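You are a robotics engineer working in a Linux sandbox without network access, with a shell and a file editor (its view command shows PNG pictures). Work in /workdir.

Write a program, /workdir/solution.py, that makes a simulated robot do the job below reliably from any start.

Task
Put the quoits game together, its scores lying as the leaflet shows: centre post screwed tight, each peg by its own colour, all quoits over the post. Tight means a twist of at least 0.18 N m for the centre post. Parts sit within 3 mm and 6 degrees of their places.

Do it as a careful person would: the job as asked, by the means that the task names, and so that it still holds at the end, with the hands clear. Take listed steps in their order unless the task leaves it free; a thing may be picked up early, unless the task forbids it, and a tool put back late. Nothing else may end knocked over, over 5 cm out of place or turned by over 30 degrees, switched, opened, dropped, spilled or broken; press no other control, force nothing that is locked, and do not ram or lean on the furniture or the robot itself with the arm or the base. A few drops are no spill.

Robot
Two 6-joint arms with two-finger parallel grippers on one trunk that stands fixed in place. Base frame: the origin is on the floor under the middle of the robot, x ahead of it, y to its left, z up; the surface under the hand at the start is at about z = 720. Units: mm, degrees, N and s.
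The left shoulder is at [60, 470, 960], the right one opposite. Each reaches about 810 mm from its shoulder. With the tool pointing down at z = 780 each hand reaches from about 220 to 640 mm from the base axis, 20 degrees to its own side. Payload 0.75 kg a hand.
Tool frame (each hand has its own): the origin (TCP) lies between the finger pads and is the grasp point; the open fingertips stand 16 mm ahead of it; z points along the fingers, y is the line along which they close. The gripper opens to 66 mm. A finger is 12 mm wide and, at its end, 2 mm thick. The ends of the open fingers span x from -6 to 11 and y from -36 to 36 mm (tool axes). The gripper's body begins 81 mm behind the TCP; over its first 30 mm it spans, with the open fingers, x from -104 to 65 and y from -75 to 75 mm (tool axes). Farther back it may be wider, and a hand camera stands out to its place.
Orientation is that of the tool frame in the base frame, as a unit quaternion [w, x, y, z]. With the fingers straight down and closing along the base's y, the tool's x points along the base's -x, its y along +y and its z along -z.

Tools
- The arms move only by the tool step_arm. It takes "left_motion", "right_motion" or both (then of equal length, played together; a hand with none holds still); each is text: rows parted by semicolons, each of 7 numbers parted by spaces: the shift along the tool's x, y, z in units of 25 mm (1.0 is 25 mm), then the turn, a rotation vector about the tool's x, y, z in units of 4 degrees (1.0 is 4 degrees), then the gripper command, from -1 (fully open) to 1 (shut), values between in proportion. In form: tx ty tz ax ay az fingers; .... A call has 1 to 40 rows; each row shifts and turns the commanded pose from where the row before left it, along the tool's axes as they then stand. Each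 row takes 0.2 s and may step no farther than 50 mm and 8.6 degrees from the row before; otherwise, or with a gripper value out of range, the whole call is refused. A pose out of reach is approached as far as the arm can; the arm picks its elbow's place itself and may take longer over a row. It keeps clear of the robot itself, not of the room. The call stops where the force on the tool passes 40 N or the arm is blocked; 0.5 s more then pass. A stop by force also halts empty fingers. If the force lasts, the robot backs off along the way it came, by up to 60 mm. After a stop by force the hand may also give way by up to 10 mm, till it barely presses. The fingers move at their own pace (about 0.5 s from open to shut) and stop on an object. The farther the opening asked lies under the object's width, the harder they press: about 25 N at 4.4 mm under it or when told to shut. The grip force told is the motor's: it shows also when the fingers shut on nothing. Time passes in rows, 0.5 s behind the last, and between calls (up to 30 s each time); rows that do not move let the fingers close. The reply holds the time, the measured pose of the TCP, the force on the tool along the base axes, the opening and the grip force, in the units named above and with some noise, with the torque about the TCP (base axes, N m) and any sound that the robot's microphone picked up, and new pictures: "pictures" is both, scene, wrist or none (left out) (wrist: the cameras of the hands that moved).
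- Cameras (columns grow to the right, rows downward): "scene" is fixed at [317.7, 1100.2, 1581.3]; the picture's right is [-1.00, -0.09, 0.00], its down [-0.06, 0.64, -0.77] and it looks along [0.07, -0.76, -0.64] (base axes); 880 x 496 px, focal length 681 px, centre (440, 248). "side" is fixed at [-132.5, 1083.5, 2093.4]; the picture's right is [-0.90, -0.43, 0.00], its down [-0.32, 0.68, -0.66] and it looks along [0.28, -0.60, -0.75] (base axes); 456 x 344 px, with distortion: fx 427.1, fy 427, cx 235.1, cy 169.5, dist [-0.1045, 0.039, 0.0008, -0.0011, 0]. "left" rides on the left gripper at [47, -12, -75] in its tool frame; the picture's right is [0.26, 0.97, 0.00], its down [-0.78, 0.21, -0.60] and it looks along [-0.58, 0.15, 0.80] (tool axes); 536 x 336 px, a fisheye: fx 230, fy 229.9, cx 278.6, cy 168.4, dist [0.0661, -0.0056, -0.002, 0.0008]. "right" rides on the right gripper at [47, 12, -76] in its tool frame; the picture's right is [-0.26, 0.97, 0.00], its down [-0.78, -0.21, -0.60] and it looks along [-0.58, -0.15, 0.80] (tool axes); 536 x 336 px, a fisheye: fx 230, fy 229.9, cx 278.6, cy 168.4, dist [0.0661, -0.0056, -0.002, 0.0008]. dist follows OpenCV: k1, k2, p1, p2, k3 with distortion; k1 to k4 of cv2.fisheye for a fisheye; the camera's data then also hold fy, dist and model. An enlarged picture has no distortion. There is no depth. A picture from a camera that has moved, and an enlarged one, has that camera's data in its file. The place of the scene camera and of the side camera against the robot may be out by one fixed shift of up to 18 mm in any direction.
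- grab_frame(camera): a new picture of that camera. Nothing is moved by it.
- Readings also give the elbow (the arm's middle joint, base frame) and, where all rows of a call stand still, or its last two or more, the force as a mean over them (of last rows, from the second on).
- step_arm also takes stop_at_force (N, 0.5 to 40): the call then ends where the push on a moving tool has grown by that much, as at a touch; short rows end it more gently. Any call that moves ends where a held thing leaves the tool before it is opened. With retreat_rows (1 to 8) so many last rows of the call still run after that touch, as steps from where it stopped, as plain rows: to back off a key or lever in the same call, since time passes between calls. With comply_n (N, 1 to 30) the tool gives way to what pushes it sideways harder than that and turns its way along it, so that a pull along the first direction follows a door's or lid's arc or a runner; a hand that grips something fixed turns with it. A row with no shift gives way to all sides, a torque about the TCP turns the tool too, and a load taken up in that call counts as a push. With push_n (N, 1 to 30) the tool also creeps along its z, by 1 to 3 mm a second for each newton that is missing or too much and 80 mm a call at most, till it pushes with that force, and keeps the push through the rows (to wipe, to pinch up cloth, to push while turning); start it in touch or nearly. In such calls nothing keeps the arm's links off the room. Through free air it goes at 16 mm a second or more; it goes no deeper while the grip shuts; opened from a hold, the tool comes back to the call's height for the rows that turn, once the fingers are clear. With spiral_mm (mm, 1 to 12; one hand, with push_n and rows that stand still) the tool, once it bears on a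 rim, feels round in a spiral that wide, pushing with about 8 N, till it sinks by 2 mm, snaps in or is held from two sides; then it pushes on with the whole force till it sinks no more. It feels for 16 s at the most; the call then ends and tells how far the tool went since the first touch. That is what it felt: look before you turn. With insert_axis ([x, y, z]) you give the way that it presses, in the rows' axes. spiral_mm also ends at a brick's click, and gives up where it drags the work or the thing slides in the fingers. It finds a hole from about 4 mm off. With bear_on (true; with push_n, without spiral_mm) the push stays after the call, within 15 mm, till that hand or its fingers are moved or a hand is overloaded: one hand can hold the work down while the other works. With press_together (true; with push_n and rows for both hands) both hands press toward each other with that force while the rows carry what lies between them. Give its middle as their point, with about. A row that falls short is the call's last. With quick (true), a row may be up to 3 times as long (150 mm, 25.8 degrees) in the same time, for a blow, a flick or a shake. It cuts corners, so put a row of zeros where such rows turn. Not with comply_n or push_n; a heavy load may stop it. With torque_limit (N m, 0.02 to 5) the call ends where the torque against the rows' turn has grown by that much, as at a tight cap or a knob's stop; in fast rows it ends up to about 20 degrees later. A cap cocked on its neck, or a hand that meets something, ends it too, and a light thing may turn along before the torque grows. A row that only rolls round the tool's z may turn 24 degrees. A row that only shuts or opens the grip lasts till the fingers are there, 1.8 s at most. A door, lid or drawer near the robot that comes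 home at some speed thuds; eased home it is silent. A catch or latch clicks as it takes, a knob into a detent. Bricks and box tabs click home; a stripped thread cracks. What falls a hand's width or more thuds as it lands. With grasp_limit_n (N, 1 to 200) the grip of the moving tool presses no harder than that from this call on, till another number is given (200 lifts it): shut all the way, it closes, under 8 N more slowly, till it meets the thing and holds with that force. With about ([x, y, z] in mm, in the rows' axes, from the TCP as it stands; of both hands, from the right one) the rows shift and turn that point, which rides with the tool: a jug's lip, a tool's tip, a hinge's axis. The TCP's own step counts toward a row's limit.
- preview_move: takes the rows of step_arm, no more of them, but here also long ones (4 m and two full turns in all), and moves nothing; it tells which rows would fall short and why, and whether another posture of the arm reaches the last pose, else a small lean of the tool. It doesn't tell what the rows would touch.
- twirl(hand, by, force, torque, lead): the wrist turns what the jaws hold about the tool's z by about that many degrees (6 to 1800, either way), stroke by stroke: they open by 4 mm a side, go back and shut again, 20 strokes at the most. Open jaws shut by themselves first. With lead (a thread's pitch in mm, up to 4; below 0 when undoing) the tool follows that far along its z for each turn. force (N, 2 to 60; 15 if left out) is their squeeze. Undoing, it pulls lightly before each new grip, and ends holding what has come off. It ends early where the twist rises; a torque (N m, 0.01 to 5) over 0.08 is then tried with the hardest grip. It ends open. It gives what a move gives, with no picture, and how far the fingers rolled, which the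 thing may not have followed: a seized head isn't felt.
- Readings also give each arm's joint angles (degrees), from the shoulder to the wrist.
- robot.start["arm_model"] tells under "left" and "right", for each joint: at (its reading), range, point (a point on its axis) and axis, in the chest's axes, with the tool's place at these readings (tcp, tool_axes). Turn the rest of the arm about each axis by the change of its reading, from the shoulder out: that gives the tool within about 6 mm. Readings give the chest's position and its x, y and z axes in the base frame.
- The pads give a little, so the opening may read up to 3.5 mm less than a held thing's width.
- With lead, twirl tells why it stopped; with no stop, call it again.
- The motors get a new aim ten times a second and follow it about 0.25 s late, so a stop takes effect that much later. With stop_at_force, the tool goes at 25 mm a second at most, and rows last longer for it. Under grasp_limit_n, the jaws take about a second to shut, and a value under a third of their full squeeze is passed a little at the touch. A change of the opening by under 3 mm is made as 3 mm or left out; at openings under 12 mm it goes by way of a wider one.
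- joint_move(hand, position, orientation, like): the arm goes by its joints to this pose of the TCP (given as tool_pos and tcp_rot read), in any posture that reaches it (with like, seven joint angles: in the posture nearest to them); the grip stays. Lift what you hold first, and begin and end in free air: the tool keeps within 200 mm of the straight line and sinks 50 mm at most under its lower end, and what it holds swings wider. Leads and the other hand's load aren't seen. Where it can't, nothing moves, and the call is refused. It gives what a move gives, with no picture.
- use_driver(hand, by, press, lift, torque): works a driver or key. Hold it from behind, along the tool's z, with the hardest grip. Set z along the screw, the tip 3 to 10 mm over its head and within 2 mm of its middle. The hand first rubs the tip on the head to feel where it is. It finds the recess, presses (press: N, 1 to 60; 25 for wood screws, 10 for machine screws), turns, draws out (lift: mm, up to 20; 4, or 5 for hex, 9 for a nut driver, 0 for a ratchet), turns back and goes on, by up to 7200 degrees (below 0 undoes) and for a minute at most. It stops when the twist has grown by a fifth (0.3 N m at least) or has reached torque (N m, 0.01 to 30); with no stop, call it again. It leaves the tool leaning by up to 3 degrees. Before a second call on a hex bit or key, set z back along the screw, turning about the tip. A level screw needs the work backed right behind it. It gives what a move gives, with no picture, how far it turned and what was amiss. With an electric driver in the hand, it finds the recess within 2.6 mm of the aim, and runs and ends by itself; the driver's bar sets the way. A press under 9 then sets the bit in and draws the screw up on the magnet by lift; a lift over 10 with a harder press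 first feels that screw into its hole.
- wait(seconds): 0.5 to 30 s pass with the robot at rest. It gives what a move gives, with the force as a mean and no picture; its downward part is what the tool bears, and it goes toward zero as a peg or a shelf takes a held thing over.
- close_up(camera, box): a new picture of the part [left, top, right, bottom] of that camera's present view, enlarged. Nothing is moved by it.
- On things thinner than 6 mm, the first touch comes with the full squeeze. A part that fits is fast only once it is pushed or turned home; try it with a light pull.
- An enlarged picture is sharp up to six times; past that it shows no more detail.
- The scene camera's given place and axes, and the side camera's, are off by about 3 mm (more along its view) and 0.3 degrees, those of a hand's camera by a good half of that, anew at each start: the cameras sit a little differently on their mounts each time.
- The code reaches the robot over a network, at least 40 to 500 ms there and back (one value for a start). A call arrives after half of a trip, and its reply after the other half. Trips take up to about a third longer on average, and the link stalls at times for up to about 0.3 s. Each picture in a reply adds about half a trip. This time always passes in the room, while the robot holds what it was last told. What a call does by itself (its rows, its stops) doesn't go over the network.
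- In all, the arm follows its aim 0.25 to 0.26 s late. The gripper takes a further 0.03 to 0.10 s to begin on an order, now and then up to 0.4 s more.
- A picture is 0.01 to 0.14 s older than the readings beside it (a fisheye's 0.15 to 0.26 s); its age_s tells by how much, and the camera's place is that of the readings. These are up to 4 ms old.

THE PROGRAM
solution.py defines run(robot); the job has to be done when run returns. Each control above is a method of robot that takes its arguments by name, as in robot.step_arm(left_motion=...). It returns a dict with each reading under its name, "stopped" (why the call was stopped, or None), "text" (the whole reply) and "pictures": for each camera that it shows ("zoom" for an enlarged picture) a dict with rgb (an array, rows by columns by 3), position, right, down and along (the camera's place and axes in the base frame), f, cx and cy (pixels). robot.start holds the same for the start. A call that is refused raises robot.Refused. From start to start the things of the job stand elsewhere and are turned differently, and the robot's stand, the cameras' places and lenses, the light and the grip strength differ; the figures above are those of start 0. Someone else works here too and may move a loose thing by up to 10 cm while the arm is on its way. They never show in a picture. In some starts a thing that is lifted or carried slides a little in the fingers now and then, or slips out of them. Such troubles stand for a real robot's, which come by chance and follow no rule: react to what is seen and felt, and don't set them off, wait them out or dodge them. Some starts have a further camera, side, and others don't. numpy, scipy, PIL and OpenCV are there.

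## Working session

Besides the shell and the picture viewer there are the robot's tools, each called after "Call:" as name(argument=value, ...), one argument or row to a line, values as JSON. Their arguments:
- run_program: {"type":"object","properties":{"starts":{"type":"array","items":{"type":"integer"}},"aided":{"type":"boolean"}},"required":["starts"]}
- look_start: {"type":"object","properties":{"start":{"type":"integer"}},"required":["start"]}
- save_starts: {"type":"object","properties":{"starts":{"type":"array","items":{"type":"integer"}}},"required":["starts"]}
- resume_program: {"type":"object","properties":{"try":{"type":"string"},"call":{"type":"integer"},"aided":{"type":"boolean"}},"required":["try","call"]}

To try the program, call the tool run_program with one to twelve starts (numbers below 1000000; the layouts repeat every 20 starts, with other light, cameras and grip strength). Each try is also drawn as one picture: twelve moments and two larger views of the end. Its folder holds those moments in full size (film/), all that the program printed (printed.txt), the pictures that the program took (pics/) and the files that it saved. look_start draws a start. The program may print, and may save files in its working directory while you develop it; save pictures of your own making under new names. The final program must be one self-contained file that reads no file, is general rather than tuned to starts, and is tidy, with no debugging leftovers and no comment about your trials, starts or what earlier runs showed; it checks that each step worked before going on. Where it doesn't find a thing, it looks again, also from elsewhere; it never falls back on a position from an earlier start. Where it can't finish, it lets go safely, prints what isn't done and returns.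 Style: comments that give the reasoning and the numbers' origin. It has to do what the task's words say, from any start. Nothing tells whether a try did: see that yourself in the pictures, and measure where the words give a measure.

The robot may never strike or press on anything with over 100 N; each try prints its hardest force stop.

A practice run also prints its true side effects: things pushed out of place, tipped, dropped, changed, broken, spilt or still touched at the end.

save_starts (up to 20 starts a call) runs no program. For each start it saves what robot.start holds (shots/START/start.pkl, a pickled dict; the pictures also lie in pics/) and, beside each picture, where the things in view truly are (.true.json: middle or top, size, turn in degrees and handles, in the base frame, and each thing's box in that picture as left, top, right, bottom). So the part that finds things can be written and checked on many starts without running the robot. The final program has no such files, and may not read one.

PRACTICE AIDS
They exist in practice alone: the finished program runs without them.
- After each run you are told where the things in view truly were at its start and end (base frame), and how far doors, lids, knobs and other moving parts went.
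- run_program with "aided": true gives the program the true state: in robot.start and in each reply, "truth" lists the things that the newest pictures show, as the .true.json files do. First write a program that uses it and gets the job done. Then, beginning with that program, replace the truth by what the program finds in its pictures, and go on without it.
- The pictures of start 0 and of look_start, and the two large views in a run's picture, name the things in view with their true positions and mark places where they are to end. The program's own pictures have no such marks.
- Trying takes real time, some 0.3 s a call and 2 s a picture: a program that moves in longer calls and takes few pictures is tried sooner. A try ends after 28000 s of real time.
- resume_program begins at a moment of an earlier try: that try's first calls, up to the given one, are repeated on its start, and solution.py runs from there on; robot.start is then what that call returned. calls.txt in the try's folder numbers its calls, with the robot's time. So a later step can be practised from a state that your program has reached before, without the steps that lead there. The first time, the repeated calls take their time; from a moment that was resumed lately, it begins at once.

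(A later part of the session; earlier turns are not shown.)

```bash
cd /workdir; head -92 runs/003_start2/printed.txt | cut -c1-400; ls runs/003_start2 runs/003_start2/pics
```

```text
/workdir/runs/003_start2 True
0.0 None [361.5, 210.0, 1031.1] [-0.009, 0.001, 1.0, 0.007] [0.2, -0.1, 0.4] [40.8, 8.5, 0.0, 84.8, 0.1, 88.0, 40.6]
0.8 None [361.2, 210.2, 1031.1] [-0.01, 0.001, 1.0, 0.007] [-2.0, 0.9, -0.6] [40.8, 8.5, 0.0, 84.8, 0.1, 88.1, 40.6]
clock: 0.8
left_tool_pos: [361.2, 210.2, 1031.1]
left_tcp_rot: [-0.01, 0.001, 1.0, 0.007]
left_contact_force: [-2.0, 0.9, -0.6]
left_mean force: [-1.85, 0.99, -1.25]
left_ft_torque: [-0.01, -0.08, 0.01]
left_width: 66.0
left_grip_force: 0.1
left_joint angles: [40.8, 8.5, 0.0, 84.8, 0.1, 88.1, 40.6]
left_elbow: [138.0, 402.9, 1248.0]
right_tool_pos: [391.9, -140.9, 956.2]
right_tcp_rot: [-0.007, -0.003, 1.0, -0.008]
right_contact_force: [2.9, 2.7, 1.4]
right_mean force: [1.7, 1.89, 1.02]
right_ft_torque: [0.01, 0.09, 0.05]
right_width: 66.0
right_grip_force: 0.1
right_joint angles: [44.8, 24.1, 0.0, 76.3, -0.1, 80.9, 44.4]
right_elbow: [185.1, -346.1, 1210.2]
left joints allow a turn about the tool's z of: [210.0, -130.0]
chest position: [-0.2, 0.0, 960.0]
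chest axes: [[1.0, 0.0, 0.0], [0.0, 1.0, 0.0], [0.0, 0.0, 1.0]]
dict_keys(['stopped', 'text', 'clock', 'left_tool_pos', 'left_tcp_rot', 'left_contact_force', 'left_mean force', 'left_ft_torque', 'left_width', 'left_grip_force', 'left_joint angles', 'left_elbow', 'right_tool_pos', 'right_tcp_rot', 'right_contact_force', 'right_mean force', 'right_ft_torque', 'right_width', 'right_grip_force', 'right_joint angles', 'right_elbow', "left joints allow a turn about 
1.6 None [361.2, 210.2, 1031.1] [-0.01, 0.001, 1.0, 0.007] [-1.6, 1.5, -1.7] [40.8, 8.5, 0.0, 84.8, 0.1, 88.1, 40.6]
2.4 None [361.2, 210.2, 1031.1] [-0.01, 0.001, 1.0, 0.007] [-1.1, 0.6, -0.7] [40.8, 8.5, 0.0, 84.8, 0.1, 88.1, 40.6]
4.1 None [361.3, 211.2, 887.3] [-0.004, -0.001, 1.0, 0.004] [0.3, -0.9, 2.6] [40.6, 15.5, 0.0, 103.6, 0.1, 61.6, 40.6]
4.9 None [361.2, 211.3, 886.3] [-0.004, -0.001, 1.0, 0.004] [0.3, -0.5, 2.9] [40.6, 15.6, 0.0, 103.7, 0.1, 61.4, 40.6]
5.8 None [361.2, 211.3, 886.3] [-0.004, -0.001, 1.0, 0.004] [1.0, -0.4, 1.9] [40.6, 15.6, 0.0, 103.7, 0.1, 61.4, 40.6]
6.6 None [361.2, 211.3, 886.3] [-0.004, -0.001, 1.0, 0.004] [1.7, -0.4, 2.5] [40.7, 15.6, 0.0, 103.7, 0.1, 61.4, 40.6]
7.3 None [360.7, 211.3, 885.5] [-0.005, 0.0, 1.0, 0.004] [1.5, -0.3, 3.2] [40.7, 15.6, 0.0, 103.9, 0.1, 61.2, 40.6]
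8.1 None [360.1, 211.6, 884.8] [-0.005, 0.0, 1.0, 0.004] [0.5, -1.0, 2.2] [40.7, 15.6, 0.0, 104.0, 0.1, 61.2, 40.6]
8.9 None [358.3, 211.6, 883.4] [-0.007, 0.001, 1.0, 0.005] [3.5, -1.5, 0.4] [40.9, 15.6, 0.0, 104.3, 0.1, 61.1, 40.7]
9.7 None [357.1, 211.5, 882.7] [-0.008, 0.001, 1.0, 0.006] [3.8, -1.0, 1.0] [41.0, 15.6, 0.0, 104.5, 0.1, 61.0, 40.8]
10.5 None [356.0, 211.5, 881.9] [-0.008, 0.001, 1.0, 0.007] [3.4, -1.6, 0.4] [41.1, 15.6, 0.0, 104.7, 0.1, 61.0, 40.9]
11.2 None [356.1, 211.4, 881.8] [-0.008, 0.001, 1.0, 0.006] [1.2, -2.1, 0.5] [41.1, 15.6, 0.0, 104.7, 0.1, 60.9, 40.9]
12.1 None [356.1, 211.5, 881.8] [-0.008, 0.001, 1.0, 0.006] [-0.1, -0.7, -2.0] [41.1, 15.6, 0.0, 104.7, 0.1, 60.9, 40.9]
12.9 None [356.0, 211.6, 881.8] [-0.008, 0.001, 1.0, 0.007] [-0.7, 0.5, -0.1] [41.1, 15.6, 0.0, 104.7, 0.1, 61.0, 40.9]
13.7 None [355.7, 211.9, 881.8] [-0.009, 0.001, 1.0, 0.007] [-2.9, 2.0, -0.3] [41.1, 15.6, 0.0, 104.7, 0.1, 61.1, 40.9]
14.5 None [355.7, 211.9, 881.8] [-0.009, 0.002, 1.0, 0.007] [-3.6, 2.0, 0.0] [41.1, 15.6, 0.0, 104.7, 0.1, 61.1, 40.8]
15.2 None [356.1, 211.6, 882.0] [-0.01, 0.002, 1.0, 0.008] [-4.5, 2.9, -0.3] [41.1, 15.7, 0.0, 104.5, 0.1, 61.2, 40.8]
16.0 None [357.4, 211.7, 882.3] [-0.01, 0.002, 1.0, 0.008] [-5.8, 3.5, 0.0] [40.9, 15.8, 0.0, 104.3, 0.1, 61.3, 40.6]
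16.8 None [358.1, 211.2, 882.6] [-0.01, 0.002, 1.0, 0.008] [-5.1, 3.6, -0.3] [40.9, 16.0, 0.0, 104.0, 0.1, 61.4, 40.6]
17.6 None [358.7, 211.8, 882.2] [-0.01, 0.002, 1.0, 0.008] [-3.6, 2.9, 0.8] [40.8, 16.0, 0.0, 104.0, 0.1, 61.4, 40.5]
18.4 None [359.4, 212.9, 882.6] [-0.01, 0.002, 1.0, 0.007] [-2.5, 2.4, -0.6] [40.6, 16.0, 0.0, 104.0, 0.1, 61.4, 40.3]
19.2 None [359.7, 213.3, 882.6] [-0.01, 0.003, 1.0, 0.007] [-0.7, 0.4, 0.0] [40.6, 16.0, 0.0, 104.0, 0.1, 61.4, 40.2]
20.0 None [360.9, 213.6, 882.6] [-0.009, 0.002, 1.0, 0.007] [0.8, -1.3, 0.8] [40.4, 15.9, 0.0, 104.0, 0.1, 61.3, 40.1]
20.8 None [361.1, 213.9, 882.6] [-0.009, 0.003, 1.0, 0.007] [1.8, -2.0, -0.7] [40.4, 15.9, 0.0, 104.0, 0.1, 61.3, 40.0]
21.6 None [361.0, 214.9, 882.3] [-0.009, 0.003, 1.0, 0.007] [3.3, -2.7, 0.4] [40.2, 15.9, 0.0, 104.1, 0.1, 61.3, 39.9]
22.4 None [361.0, 214.9, 882.3] [-0.009, 0.003, 1.0, 0.007] [2.0, -2.0, -0.2] [40.2, 15.9, 0.0, 104.1, 0.1, 61.3, 39.9]
23.2 None [361.0, 214.9, 882.3] [-0.009, 0.003, 1.0, 0.007] [0.1, -0.2, 0.2] [40.2, 16.0, 0.0, 104.1, 0.1, 61.3, 39.9]
24.0 None [361.0, 214.9, 882.3] [-0.009, 0.003, 1.0, 0.007] [0.1, 0.5, 0.0] [40.2, 16.0, 0.0, 104.1, 0.1, 61.3, 39.9]
24.7 None [361.0, 214.9, 882.3] [-0.009, 0.002, 1.0, 0.007] [-2.3, 2.3, 0.0] [40.2, 16.0, 0.0, 104.1, 0.1, 61.3, 39.9]
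25.6 None [361.0, 215.0, 882.3] [-0.01, 0.002, 1.0, 0.007] [-2.4, 3.8, -0.3] [40.2, 16.0, 0.0, 104.1, 0.1, 61.3, 40.0]
26.4 None [360.9, 214.6, 882.4] [-0.01, 0.001, 1.0, 0.007] [-4.5, 3.9, 0.3] [40.3, 16.0, 0.0, 104.0, 0.1, 61.4, 40.1]
27.2 None [361.2, 213.4, 881.4] [-0.01, 0.001, 1.0, 0.008] [-3.3, 3.5, -0.2] [40.4, 16.2, 0.0, 103.9, 0.1, 61.4, 40.2]
28.0 None [361.3, 212.3, 882.6] [-0.01, 0.001, 1.0, 0.007] [-3.7, 4.6, -0.1] [40.5, 16.2, 0.0, 103.6, 0.1, 61.6, 40.3]
28.8 None [361.1, 212.1, 881.8] [-0.01, 0.001, 1.0, 0.008] [-3.4, 5.1, -0.2] [40.5, 16.4, 0.0, 103.6, 0.1, 61.6, 40.3]
29.5 None [361.7, 211.4, 881.6] [-0.009, 0.001, 1.0, 0.007] [-1.4, 2.6, 1.7] [40.5, 16.4, 0.0, 103.6, 0.1, 61.3, 40.4]
30.3 None [362.4, 211.2, 881.3] [-0.007, 0.001, 1.0, 0.005] [-1.1, 1.6, 2.1] [40.5, 16.4, 0.0, 103.6, 0.1, 61.1, 40.4]
31.1 None [362.5, 211.1, 881.3] [-0.007, 0.001, 1.0, 0.005] [-1.3, 1.0, 1.0] [40.5, 16.4, 0.0, 103.6, 0.1, 61.0, 40.4]
31.9 None [362.8, 210.9, 879.9] [-0.006, 0.001, 1.0, 0.005] [-1.1, 1.1, 1.4] [40.5, 16.6, 0.0, 103.6, 0.1, 60.8, 40.4]
32.7 None [363.2, 210.5, 879.0] [-0.006, 0.001, 1.0, 0.005] [-0.3, 0.8, 2.2] [40.5, 16.7, 0.0, 103.6, 0.1, 60.6, 40.4]
33.5 None [363.0, 210.3, 879.0] [-0.006, 0.001, 1.0, 0.005] [-0.4, 1.3, 1.0] [40.6, 16.7, 0.0, 103.6, 0.1, 60.6, 40.4]
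34.3 None [362.7, 210.4, 879.0] [-0.007, 0.001, 1.0, 0.005] [0.0, -0.2, 0.8] [40.6, 16.7, 0.0, 103.6, 0.1, 60.7, 40.4]
35.1 None [362.2, 210.8, 878.8] [-0.009, 0.001, 1.0, 0.007] [-1.4, 1.5, 0.4] [40.6, 16.7, 0.0, 103.6, 0.1, 60.9, 40.4]
35.9 None [361.8, 211.2, 878.8] [-0.01, 0.001, 1.0, 0.008] [-0.6, 1.4, -0.7] [40.6, 16.7, 0.0, 103.6, 0.1, 61.1, 40.4]
36.8 None [361.2, 211.7, 879.1] [-0.01, 0.001, 1.0, 0.009] [-1.4, 1.5, -1.0] [40.6, 16.7, 0.0, 103.6, 0.1, 61.3, 40.4]
37.6 None [361.2, 211.7, 879.1] [-0.01, 0.001, 1.0, 0.009] [-1.4, 2.1, -0.8] [40.6, 16.7, 0.0, 103.6, 0.1, 61.3, 40.4]
38.4 None [360.2, 212.3, 879.1] [-0.013, 0.001, 1.0, 0.01] [-2.7, 2.3, -0.9] [40.6, 16.7, 0.0, 103.6, 0.1, 61.6, 40.4]
39.2 None [360.2, 212.3, 879.1] [-0.013, 0.001, 1.0, 0.01] [-1.9, 1.7, -2.3] [40.6, 16.7, 0.0, 103.6, 0.1, 61.6, 40.4]
40.0 None [359.9, 212.5, 879.3] [-0.014, 0.001, 1.0, 0.011] [-1.8, 2.9, -2.9] [40.6, 16.7, 0.0, 103.5, 0.1, 61.8, 40.4]
40.7 None [359.5, 212.8, 879.5] [-0.015, 0.001, 1.0, 0.012] [-1.3, 1.2, -3.1] [40.6, 16.7, 0.0, 103.5, 0.1, 62.0, 40.4]
41.5 None [360.1, 211.1, 880.7] [-0.013, -0.001, 1.0, 0.007] [2.0, -2.5, -1.4] [40.6, 16.5, 0.0, 103.5, 0.4, 61.6, 40.4]
42.3 None [360.2, 211.0, 880.7] [-0.013, -0.001, 1.0, 0.006] [1.1, -0.3, -2.6] [40.6, 16.5, 0.0, 103.5, 0.5, 61.6, 40.4]
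43.1 None [360.2, 208.3, 880.7] [-0.013, 0.001, 1.0, -0.001] [4.5, -4.2, -0.9] [40.5, 16.5, 0.0, 103.5, 1.3, 61.1, 39.8]
43.9 None [360.2, 207.2, 881.3] [-0.011, 0.003, 1.0, -0.008] [4.6, -4.7, -0.5] [40.4, 16.2, 0.0, 103.9, 1.8, 60.3, 39.1]
44.7 None [360.0, 208.8, 881.2] [-0.012, 0.005, 1.0, -0.004] [2.1, -0.7, -2.1] [40.4, 16.2, 0.0, 103.9, 1.5, 60.7, 39.1]
45.4 None [359.2, 211.0, 881.2] [-0.014, 0.001, 1.0, 0.001] [-1.0, 1.6, -2.1] [40.4, 16.2, 0.0, 103.9, 1.1, 61.2, 39.7]
46.2 None [359.1, 211.3, 881.4] [-0.015, 0.002, 1.0, 0.002] [-2.1, 1.2, -1.7] [40.4, 16.2, 0.0, 103.9, 1.0, 61.4, 39.7]
47.0 None [359.4, 212.9, 881.7] [-0.012, 0.001, 1.0, 0.009] [-1.0, 2.1, -0.8] [40.6, 16.2, 0.0, 103.8, 0.2, 61.7, 40.4]
47.8 None [361.2, 212.8, 884.1] [-0.011, -0.001, 1.0, 0.01] [-3.9, 3.7, -0.9] [40.6, 16.2, 0.0, 103.3, -0.1, 62.3, 40.7]
48.8 None [360.8, 212.9, 884.1] [-0.01, -0.001, 1.0, 0.014] [-2.9, 3.3, -1.5] [40.8, 16.2, 0.0, 103.2, -0.6, 62.4, 41.1]
49.6 None [360.2, 212.6, 885.4] [-0.009, 0.003, 1.0, 0.017] [-4.2, 3.8, 0.1] [41.0, 16.2, 0.0, 103.0, -0.8, 62.9, 41.0]
50.4 None [361.0, 211.9, 885.8] [-0.01, 0.007, 1.0, 0.017] [-4.1, 4.9, -0.2] [41.0, 16.4, 0.0, 102.7, -0.8, 63.1, 40.5]
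51.2 None [361.0, 211.9, 885.8] [-0.01, 0.007, 1.0, 0.017] [-2.4, 3.9, -1.0] [41.0, 16.4, 0.0, 102.7, -0.8, 63.1, 40.4]
52.0 None [361.2, 210.9, 885.8] [-0.01, 0.014, 1.0, 0.014] [-2.2, 2.5, -0.7] [41.0, 16.4, 0.0, 102.7, -0.6, 62.9, 39.6]
52.8 None [361.7, 211.6, 885.9] [-0.008, 0.013, 1.0, 0.017] [-1.5, 2.0, -1.0] [41.0, 16.4, 0.0, 102.7, -0.9, 62.9, 39.8]
53.6 None [361.6, 211.8, 885.9] [-0.009, 0.01, 1.0, 0.017] [-2.8, 2.6, 0.5] [41.0, 16.4, 0.0, 102.7, -0.9, 63.0, 40.2]
54.4 None [361.7, 211.0, 885.6] [-0.009, 0.007, 1.0, 0.015] [-1.2, 0.3, -0.1] [41.0, 16.4, 0.0, 102.7, -0.7, 62.8, 40.4]
runs/003_start2:
calls.txt
film
film.png
log.pkl
pics
printed.txt
solution.py

runs/003_start2/pics:
000_left.json
000_left.png
000_right.json
000_right.png
000_scene.json
000_scene.png
000_side.json
000_side.png
083_zoom.json
083_zoom.png
084_zoom.json
084_zoom.png
085_zoom.json
085_zoom.png
086_zoom.json
086_zoom.png
087_zoom.json
087_zoom.png
088_zoom.json
088_zoom.png
089_zoom.json
089_zoom.png
090_zoom.json
090_zoom.png
```

```bash
cd /workdir; cat > src/mont.py <<'EOF'
import sys,cv2,numpy as np
def mont(files,out,cols=2,scale=1.0,label=True):
    ims=[cv2.imread(f) if isinstance(f,str) else f for f in files]
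    ims=[cv2.resize(i,None,fx=scale,fy=scale,interpolation=cv2.INTER_AREA if scale<1 else cv2.INTER_CUBIC) if scale!=1 else i.copy() for i in ims]
    H=max(i.shape[0] for i in ims);W=max(i.shape[1] for i in ims)
    rows=(len(ims)+cols-1)//cols
    o=np.zeros((rows*H,cols*W,3),np.uint8)
    for k,i in enumerate(ims):
        if label and isinstance(files[k],str): cv2.putText(i,files[k].split('/')[-1][:-4],(4,16),0,0.5,(0,255,255),1)
        o[k//cols*H:k//cols*H+i.shape[0],k%cols*W:k%cols*W+i.shape[1]]=i
    cv2.imwrite(out,o)
if __name__=='__main__':
    mont(sys.argv[4:],sys.argv[1],int(sys.argv[2]),float(sys.argv[3]))
EOF
python3 src/mont.py v/a.png 2 0.9 runs/003_start2/pics/0{84,85,86,88,89,90}_zoom.png
```

```text
(no output)
```

View /workdir/v/a.png

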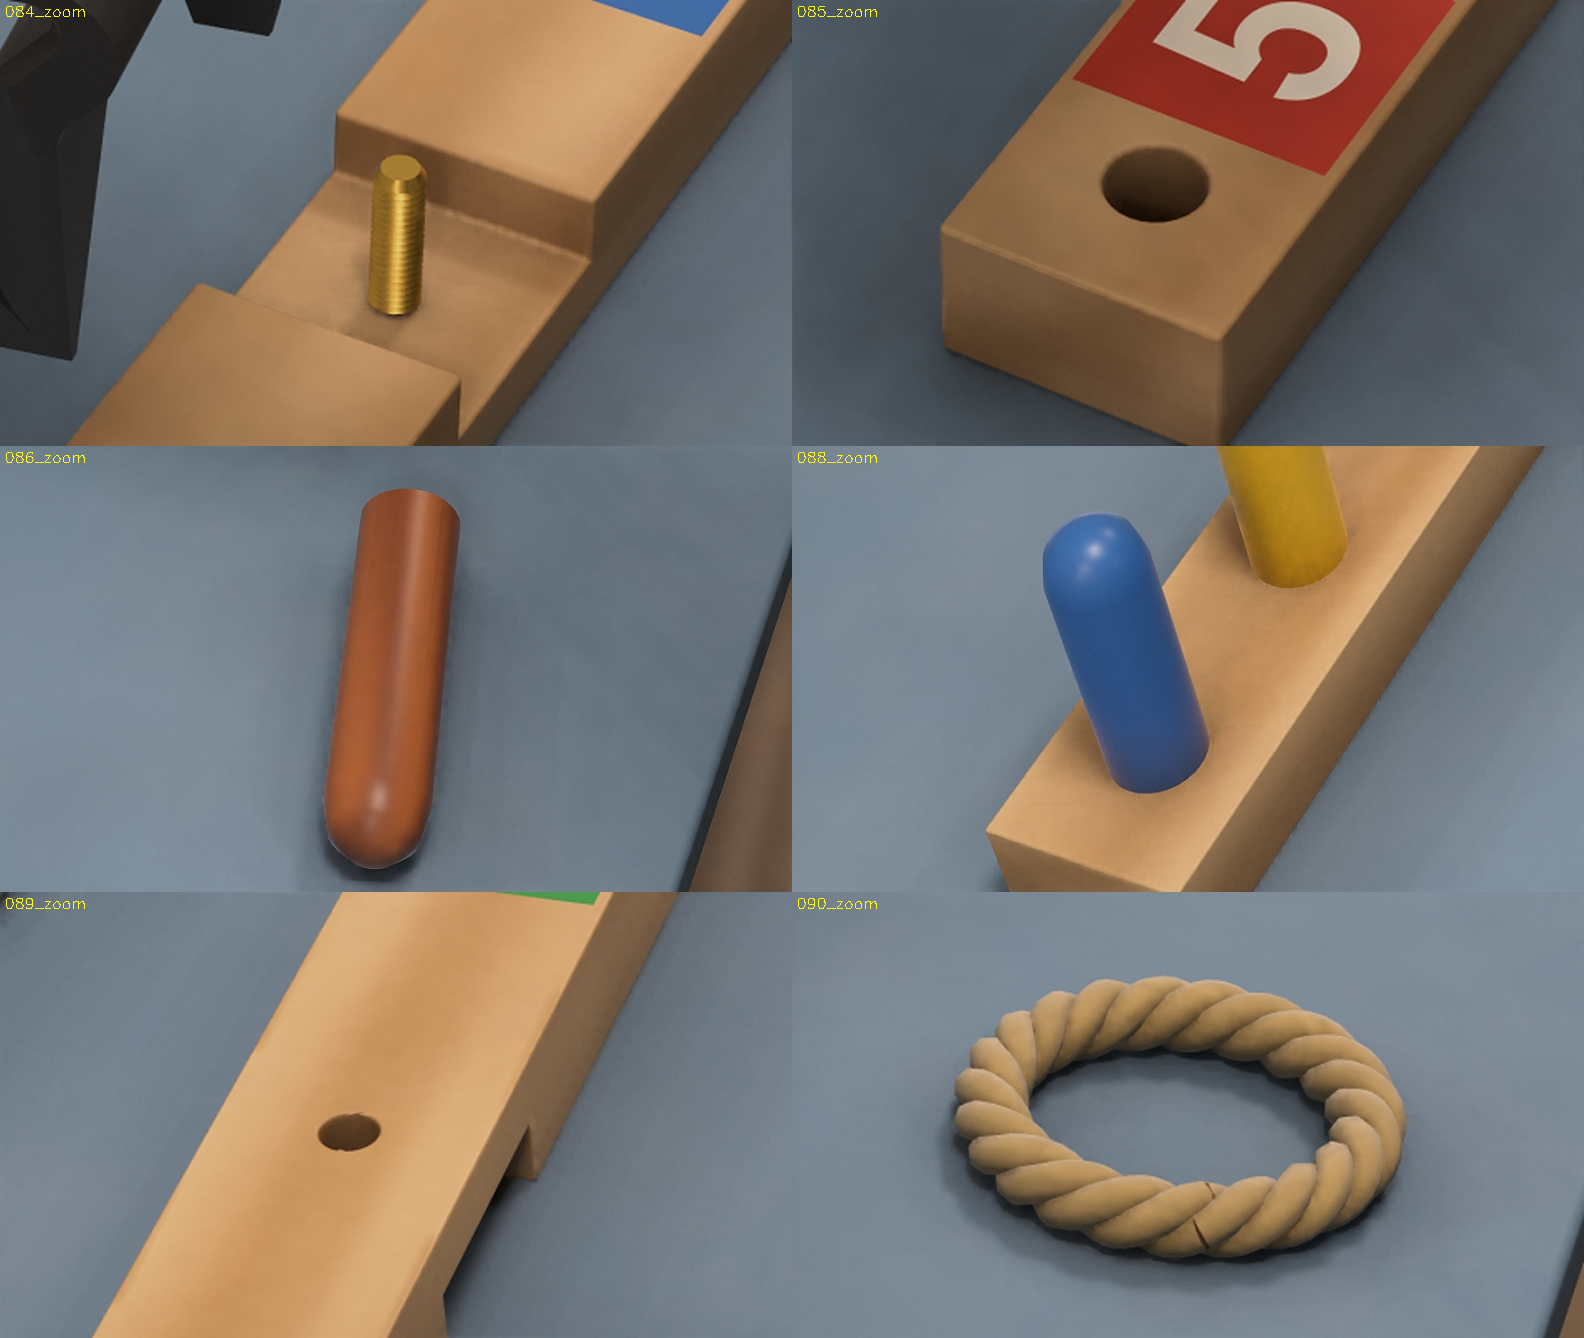

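```bash
cd /workdir; cat > src/dv.py <<'EOF'
import json,cv2,numpy as np,pickle,glob
def load(path):
    p=json.load(open(path.replace('.png','.json')))
    for k in ('position','right','down','along','dist'):
        if k in p: p[k]=np.array(p[k])
    p['rgb']=cv2.imread(path)[:,:,::-1].copy()
    return p
def truth(i):
    T={}
    for f in glob.glob(f'/workdir/shots/{i}/pics/*.true.json'):
        for t in json.load(open(f))['things']:
            T[(t['name'],tuple(t['centre']))]=t
    return list(T.values())
def start(i): return pickle.load(open(f'/workdir/shots/{i}/start.pkl','rb'))
EOF
cat > /tmp/r.py <<'EOF'
import sys; sys.path.insert(0,'/workdir/src')
from dv import *
p=load('runs/002_start2/pics/003_zoom.png')
def rect(p,c,yaw,z,W=160,H=40,s=5):
    a=np.radians(yaw);u=np.array([np.cos(a),np.sin(a),0]);v=np.array([-u[1],u[0],0])
    X,Y=np.meshgrid((np.arange(2*W*s)-W*s)/s,-(np.arange(2*H*s)-H*s)/s)
    P=np.array([c[0],c[1],z])+X[...,None]*u+Y[...,None]*v-p['position']
    d=P@p['along']
    return cv2.remap(p['rgb'],(p['f']*(P@p['right'])/d+p['cx']-.5).astype('f4'),(p['f']*(P@p['down'])/d+p['cy']-.5).astype('f4'),cv2.INTER_CUBIC)
a=rect(p,(362,70),-100,744)
b=rect(load('runs/002_start2/pics/005_zoom.png'),(583,70),-83,744)
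c=rect(load('runs/002_start2/pics/004_zoom.png'),(539.5,393),-90,744)
cv2.imwrite('v/a.png',np.vstack([a,b,c])[:,:,::-1])
EOF
python3 /tmp/r.py
```

```text
(no output)
```

View /workdir/v/a.png

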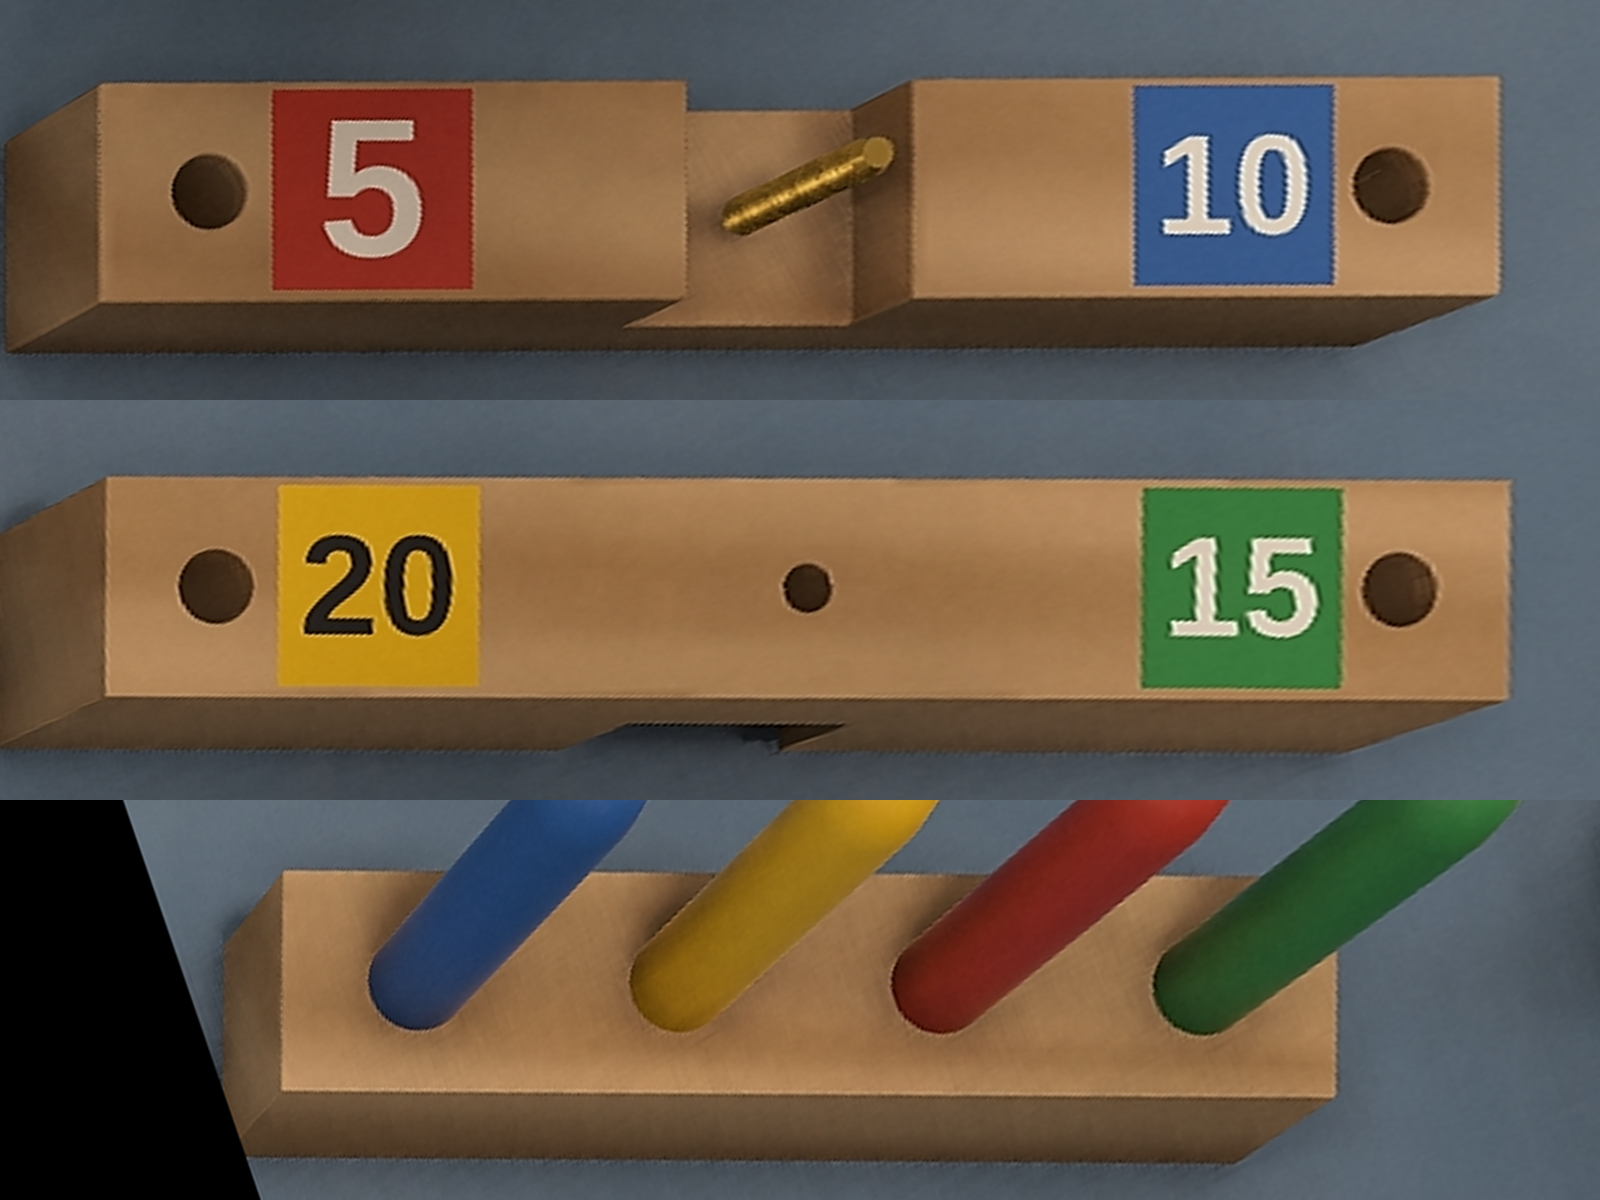

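```bash
cd /workdir; cat > src/kin.py <<'EOF'
import numpy as np
from scipy.spatial.transform import Rotation
def rot(v): return Rotation.from_rotvec(v,degrees=True).as_matrix()
def rotvec(R): return Rotation.from_matrix(R).as_rotvec(degrees=True)
def rx(a): c,s=np.cos(np.radians(a)),np.sin(np.radians(a)); return np.array([[1,0,0],[0,c,-s],[0,s,c]])
def ry(a): c,s=np.cos(np.radians(a)),np.sin(np.radians(a)); return np.array([[c,0,s],[0,1,0],[-s,0,c]])
def rz(a): c,s=np.cos(np.radians(a)),np.sin(np.radians(a)); return np.array([[c,-s,0],[s,c,0],[0,0,1]])
def pose(R=np.eye(3),p=(0,0,0)):
    T=np.eye(4);T[:3,:3]=R;T[:3,3]=p;return T
def inv(T): return pose(T[:3,:3].T,-T[:3,:3].T@T[:3,3])
def q2R(q): return Rotation.from_quat([q[1],q[2],q[3],q[0]]).as_matrix()
def read(r,h): return pose(q2R(r[h+'_tcp_rot']),r[h+'_tool_pos'])
L1,L2,L3,BEND=305.94,300.,199.8,11.31
R0=np.array([[0,0,1],[0,1,0],[-1,0,0.]])
def fk(h,q):
    s=1 if h=='right' else -1
    A=rz(s*q[0]);B=A@ry(q[1]+q[2]-90);C=B@rx(s*q[3])@ry(q[4])@rx(s*q[5])
    p=np.array([60,-470*s,960.])+A@ry(q[1]+BEND)[:,2]*L1+B[:,0]*L2+C[:,0]*L3
    return pose(C@R0,p)
def ik(h,T):
    s=1 if h=='right' else -1
    w=T[:3,3]-L3*T[:3,2]-np.array([60,-470*s,960.])
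    az=np.degrees(np.arctan2(w[1],w[0]));r=np.hypot(w[0],w[1]);d=np.hypot(r,w[2])
    if d>L1+L2: return None
    a1=np.degrees(np.arctan2(r,w[2])-np.arccos((L1**2+d*d-L2**2)/(2*L1*d)))
    e=np.degrees(np.arccos((d*d-L1**2-L2**2)/(2*L1*L2)))
    M=(rz(az)@ry(a1+e-90)).T@T[:3,:3]@R0.T
    q4=np.degrees(np.arccos(np.clip(M[0,0],-1,1)));q3=np.degrees(np.arctan2(M[1,0],-M[2,0]));q5=np.degrees(np.arctan2(M[0,1],M[0,2]))
    return np.array([s*az,a1-BEND,e+BEND,s*q3,q4,s*q5])
EOF
cat > /tmp/r.py <<'EOF'
import sys; sys.path.insert(0,'/workdir/src')
from dv import *; from kin import *
np.set_printoptions(precision=2,suppress=True,linewidth=200)
for i in (0,2,9):
  s=start(i)
  for h in ('left','right'):
    m=s['arm_model'][h];q=np.delete(m['at'],2);P=np.array(m['point'])
    print(fk(h,q)[:3,3]-m['tcp']-[0,0,960],ik(h,read(s,h))-q,np.linalg.norm(P[3]-P[1]),np.linalg.norm(P[5]-P[3]),np.linalg.norm(m['tcp']-P[5]))
s=start(2);T=read(s,'left')
for k,(rows,r) in enumerate(pickle.load(open('runs/003_start2/log.pkl','rb'))):
    for w in rows: T=T@pose(rot(np.array(w[3:6])*4),np.array(w[:3])*25)
    qm=ik('left',read(r,'left'))
    if k%2==0: print(k,ik('left',T)-qm,qm,T[:3,3]-r['left_tool_pos'])
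EOF
python3 /tmp/r.py
```

```text
[ 0.24 -0.33 -0.04] [-0.01 -0.06  0.05 -0.    0.06  0.08] 305.83103178062225 299.9732488072895 199.75439920061834
[ 0.12  0.39 -0.29] [-0.   -0.09  0.07 -0.01 -0.04 -0.05] 305.8357075293858 300.0379475999661 199.75720262358504
[ 0.28 -0.29 -0.13] [-0.03 -0.07  0.07 -0.02  0.02  0.04] 305.8027305306478 299.9833495379369 199.74891739381218
[ 0.22  0.29 -0.18] [ 0.02 -0.1   0.08 -0.07  0.    0.03] 305.9011278174698 299.9599639951972 199.76493686330443
[ 0.28  0.25 -0.12] [-0.01 -0.13  0.16  0.04 -0.15  0.06] 305.8122626710708 300.02694878960455 199.6695520103153
[ 0.22  0.3  -0.09] [ 0.02 -0.06  0.08 -0.05 -0.01  0.04] 305.85202304382426 299.92725784763206 199.7421587947822
0 [ 0.03  0.01 -0.02 -0.07 -0.08  0.03] [40.71  8.39 84.9   0.14 88.11 40.59] [ 0.3 -0.2  0. ]
2 [ 0.03  0.01 -0.02 -0.07 -0.08  0.03] [40.71  8.39 84.9   0.14 88.11 40.59] [ 0.3 -0.2  0. ]
4 [ 0.08  0.48  0.41  0.13 -0.23 -0.21] [ 40.68  15.46 103.89  -0.05  61.29  40.82] [-2.4   0.8  -5.16]
6 [ 0.18  0.35  0.6   0.13 -0.29 -0.12] [ 40.68  15.46 103.89  -0.05  61.29  40.82] [-3.4   0.8  -5.14]
8 [ 0.33  0.08  0.67  0.05 -0.19  0.19] [ 40.72  15.48 104.19   0.03  61.06  40.7 ] [-4.3   0.51 -3.61]
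10 [ 0.25 -0.24  0.69 -0.01 -0.29  0.25] [ 40.98  15.56 104.54   0.09  61.04  40.82] [-3.3   0.61 -1.47]
12 [ 0.15 -0.21  0.45 -0.01 -0.08  0.15] [ 41.09  15.53 104.78   0.1   60.83  40.93] [-2.3   0.71 -0.57]
14 [-0.07  0.03  0.09  0.08 -0.03 -0.12] [ 41.12  15.54 104.77  -0.    60.91  41.01] [-0.2   0.51 -0.61]
16 [-0.22  0.3  -0.31 -0.    0.02 -0.1 ] [ 41.08  15.52 104.8    0.08  60.98  40.81] [ 2.1   0.2  -0.64]
18 [-0.28  0.27 -0.16  0.01 -0.27 -0.16] [ 40.95  15.79 104.27   0.06  61.4   40.69] [ 2.4   0.4  -1.18]
20 [-0.34  0.13  0.03  0.01 -0.33 -0.23] [ 40.81  15.95 104.05   0.06  61.46  40.56] [ 2.1   1.3  -1.08]
22 [-0.26  0.03  0.27 -0.09 -0.39  0.01] [ 40.51  15.84 104.14   0.15  61.42  40.1 ] [ 1.11  1.8  -1.46]
24 [-0.33 -0.24  0.68 -0.01 -0.44 -0.09] [ 40.36  15.9  104.05   0.06  61.36  39.98] [-0.29  3.2  -1.43]
26 [-0.23 -0.15  0.47 -0.   -0.33  0.  ] [ 40.26  15.81 104.25   0.06  61.25  39.88] [-0.19  2.2  -1.13]
28 [-0.01  0.06  0.16  0.   -0.22  0.22] [ 40.26  15.81 104.25   0.06  61.25  39.88] [-0.19  0.2  -1.16]
30 [ 0.26  0.24 -0.1  -0.08 -0.22  0.41] [ 40.21  15.85 104.19   0.14  61.36  39.91] [-0.2  -1.9  -1.18]
32 [ 0.28  0.13 -0.14  0.02 -0.16  0.27] [ 40.41  16.17 103.9    0.05  61.4   40.27] [-0.4  -2.3  -0.31]
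34 [ 0.24  0.24  0.01  0.02 -0.41  0.23] [ 40.56  16.25 103.67   0.05  61.54  40.42] [-0.32 -1.99 -1.72]
36 [ 0.28  0.4   0.1  -0.02 -0.18  0.29] [ 40.52  16.28 103.74   0.1   60.96  40.35] [-1.66 -1.06 -3.22]
38 [ 0.25  0.42  0.2   0.06 -0.21  0.22] [ 40.55  16.44 103.8    0.01  60.66  40.43] [-2.09 -0.73 -3.82]
40 [ 0.2   0.25  0.27  0.06 -0.11  0.17] [ 40.59  16.61 103.73   0.01  60.55  40.47] [-2.29 -0.13 -2.92]
42 [ 0.21 -0.04  0.22  0.01 -0.18  0.2 ] [ 40.59  16.72 103.62   0.07  60.97  40.44] [-1.46 -0.66 -0.72]
44 [ 0.16 -0.11 -0.05  0.12 -0.08  0.1 ] [ 40.63  16.61 103.73  -0.04  61.21  40.54] [-0.42 -1.59  0.98]
46 [ 0.2  -0.3  -0.21 -0.04 -0.07  0.22] [ 40.59  16.61 103.73   0.11  61.54  40.43] [ 0.62 -2.22  2.97]
48 [ 0.19 -0.49 -0.31 -0.02  0.07  0.2 ] [ 40.61  16.63 103.66   0.1   61.75  40.45] [ 0.95 -2.44  4.77]
50 [ 0.   -0.59 -0.07  0.09 -0.02 -0.26] [ 40.6   16.45 103.62   0.41  61.58  40.52] [ 0.77 -1.06  4.37]
52 [-0.33 -0.92  0.45  0.17 -0.25 -0.39] [ 40.55  16.42 103.67   1.21  60.98  39.84] [0.67 1.74 4.37]
54 [-0.2  -0.63  0.1  -0.04  0.1   0.3 ] [ 40.42  16.12 104.02   1.42  60.63  39.15] [0.87 1.24 3.87]
56 [ 0.22 -0.27 -0.41 -0.56  0.2   0.62] [ 40.38  16.13 103.97   1.07  61.37  39.63] [ 1.77 -1.26  3.67]
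58 [ 0.46  0.12 -0.4  -0.29  0.21  0.37] [ 40.52  16.12 103.39  -0.06  62.2   40.66] [-0.33 -2.76  0.97]
60 [ 0.16  0.33 -0.44  0.13  0.02 -0.19] [ 41.01  16.1  103.15  -0.9   62.81  41.1 ] [ 0.67 -2.56 -0.33]
62 [ 0.19  0.15 -0.07  0.06 -0.25 -0.66] [ 40.98  16.28 102.77  -0.82  63.08  40.57] [-0.13 -1.86 -0.73]
64 [ 0.14  0.14 -0.04  0.24 -0.1  -0.1 ] [ 41.03  16.29 102.74  -1.    62.93  40.01] [-0.83 -1.56 -0.83]
66 [ 0.21  0.08 -0.01 -0.05 -0.01  0.41] [ 40.96  16.35 102.71  -0.71  62.84  40.5 ] [-0.83 -0.96 -0.53]
68 [ 0.23  0.1  -0.04 -0.15 -0.09  0.79] [ 40.94  16.33 102.74  -0.62  62.92  41.11] [-0.43 -1.16 -0.53]
```

```bash
cd /workdir; cat > src/mot.py <<'EOF'
from kin import *
import pickle
np.set_printoptions(precision=2,suppress=True,linewidth=200)
def down(yaw,tilt=0):
    # tool pointing down, camera looking along yaw; tilt leans the fingers toward yaw
    return rz(yaw)@ry(-tilt)@np.diag([-1.,1,-1])
def rows_between(A,B,mm=35,deg=7):
    D=inv(A)@B; v=rotvec(D[:3,:3]); n=int(max(1,np.ceil(np.linalg.norm(D[:3,3])/mm),np.ceil(np.linalg.norm(v)/deg)))
    return [A@pose(rot(v*k/n),D[:3,3]*k/n) for k in range(1,n+1)]
class Arm:
    def __init__(s,robot,h,log):
        s.robot=robot;s.h=h;s.r=robot.start;s.cmd=read(s.r,h);s.grip=-1;s.log=log
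    @property
    def T(s): return read(s.r,s.h)
    def play(s,poses,**k):
        rows=[];A=s.cmd
        for B in poses:
            D=inv(A)@B;A=B
            rows.append(' '.join('%.4f'%x for x in [*D[:3,3]/25,*rotvec(D[:3,:3])/4,s.grip]))
        for i in range(0,len(rows),40):
            s.r=s.robot.step_arm(**{s.h+'_motion':'; '.join(rows[i:i+40])},**k)
            if s.r['stopped']:
                print('STOP',s.r['stopped']); s.cmd=s.T; return s.r
        s.cmd=A
        return s.r
    def dither(s,T,amps):
        q=ik(s.h,T); d=np.array([.6,1,-1,.7,.6,1.2])
        return [fk(s.h,q+a*d) for a in amps]+[T]
    def go(s,T,amps=None,**k):
        P=rows_between(s.cmd,T,k.pop('mm',35),k.pop('deg',7))
        if amps: P+=s.dither(T,amps)
        return s.play(P,**k)
    def err(s): return s.cmd[:3,3]-s.T[:3,3], ik(s.h,s.cmd)-ik(s.h,s.T)
    def snap(s,tag=''):
        r=s.robot.grab_frame(camera=s.h)
        s.log.append(dict(h=s.h,tag=tag,r={k:v for k,v in s.r.items() if k!='pictures'},cmd=s.cmd,pic=r['pictures'][s.h]))
        return r['pictures'][s.h]
EOF
cat > solution.py <<'EOF'
import sys; sys.path.insert(0,'/workdir/src')
from mot import *
def run(robot):
    log=[]
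    L=Arm(robot,'left',log);R=Arm(robot,'right',log)
    R.go(pose(down(0),(350,-350,1000)))
    rng=np.random.default_rng(0)
    th={t['name']:t for t in robot.start['truth']}
    c=np.array(th['lower cross bar']['centre'])
    AM=[None,[1,-.8,.6,-.45,.3,-.15],[1,1,-.8,-.8,.6,.6,-.45,-.45,.3,.3,-.15,-.15],[1.5,-1.3,1.1,-.9,.75,-.6,.45,-.3]]
    for k in range(32):
        while 1:
            T=pose(down(rng.uniform(-130,70),rng.uniform(-15,15)*(k%3==0)),(c[0]+rng.uniform(-50,50),c[1]+rng.uniform(-70,50),rng.uniform(835,900)))
            if ik('left',T) is not None: break
        L.go(T,AM[k%4]); print(k%4,*L.err())
        L.snap()
    pickle.dump(log,open('log.pkl','wb'))
EOF
```

```text
(no output)
```

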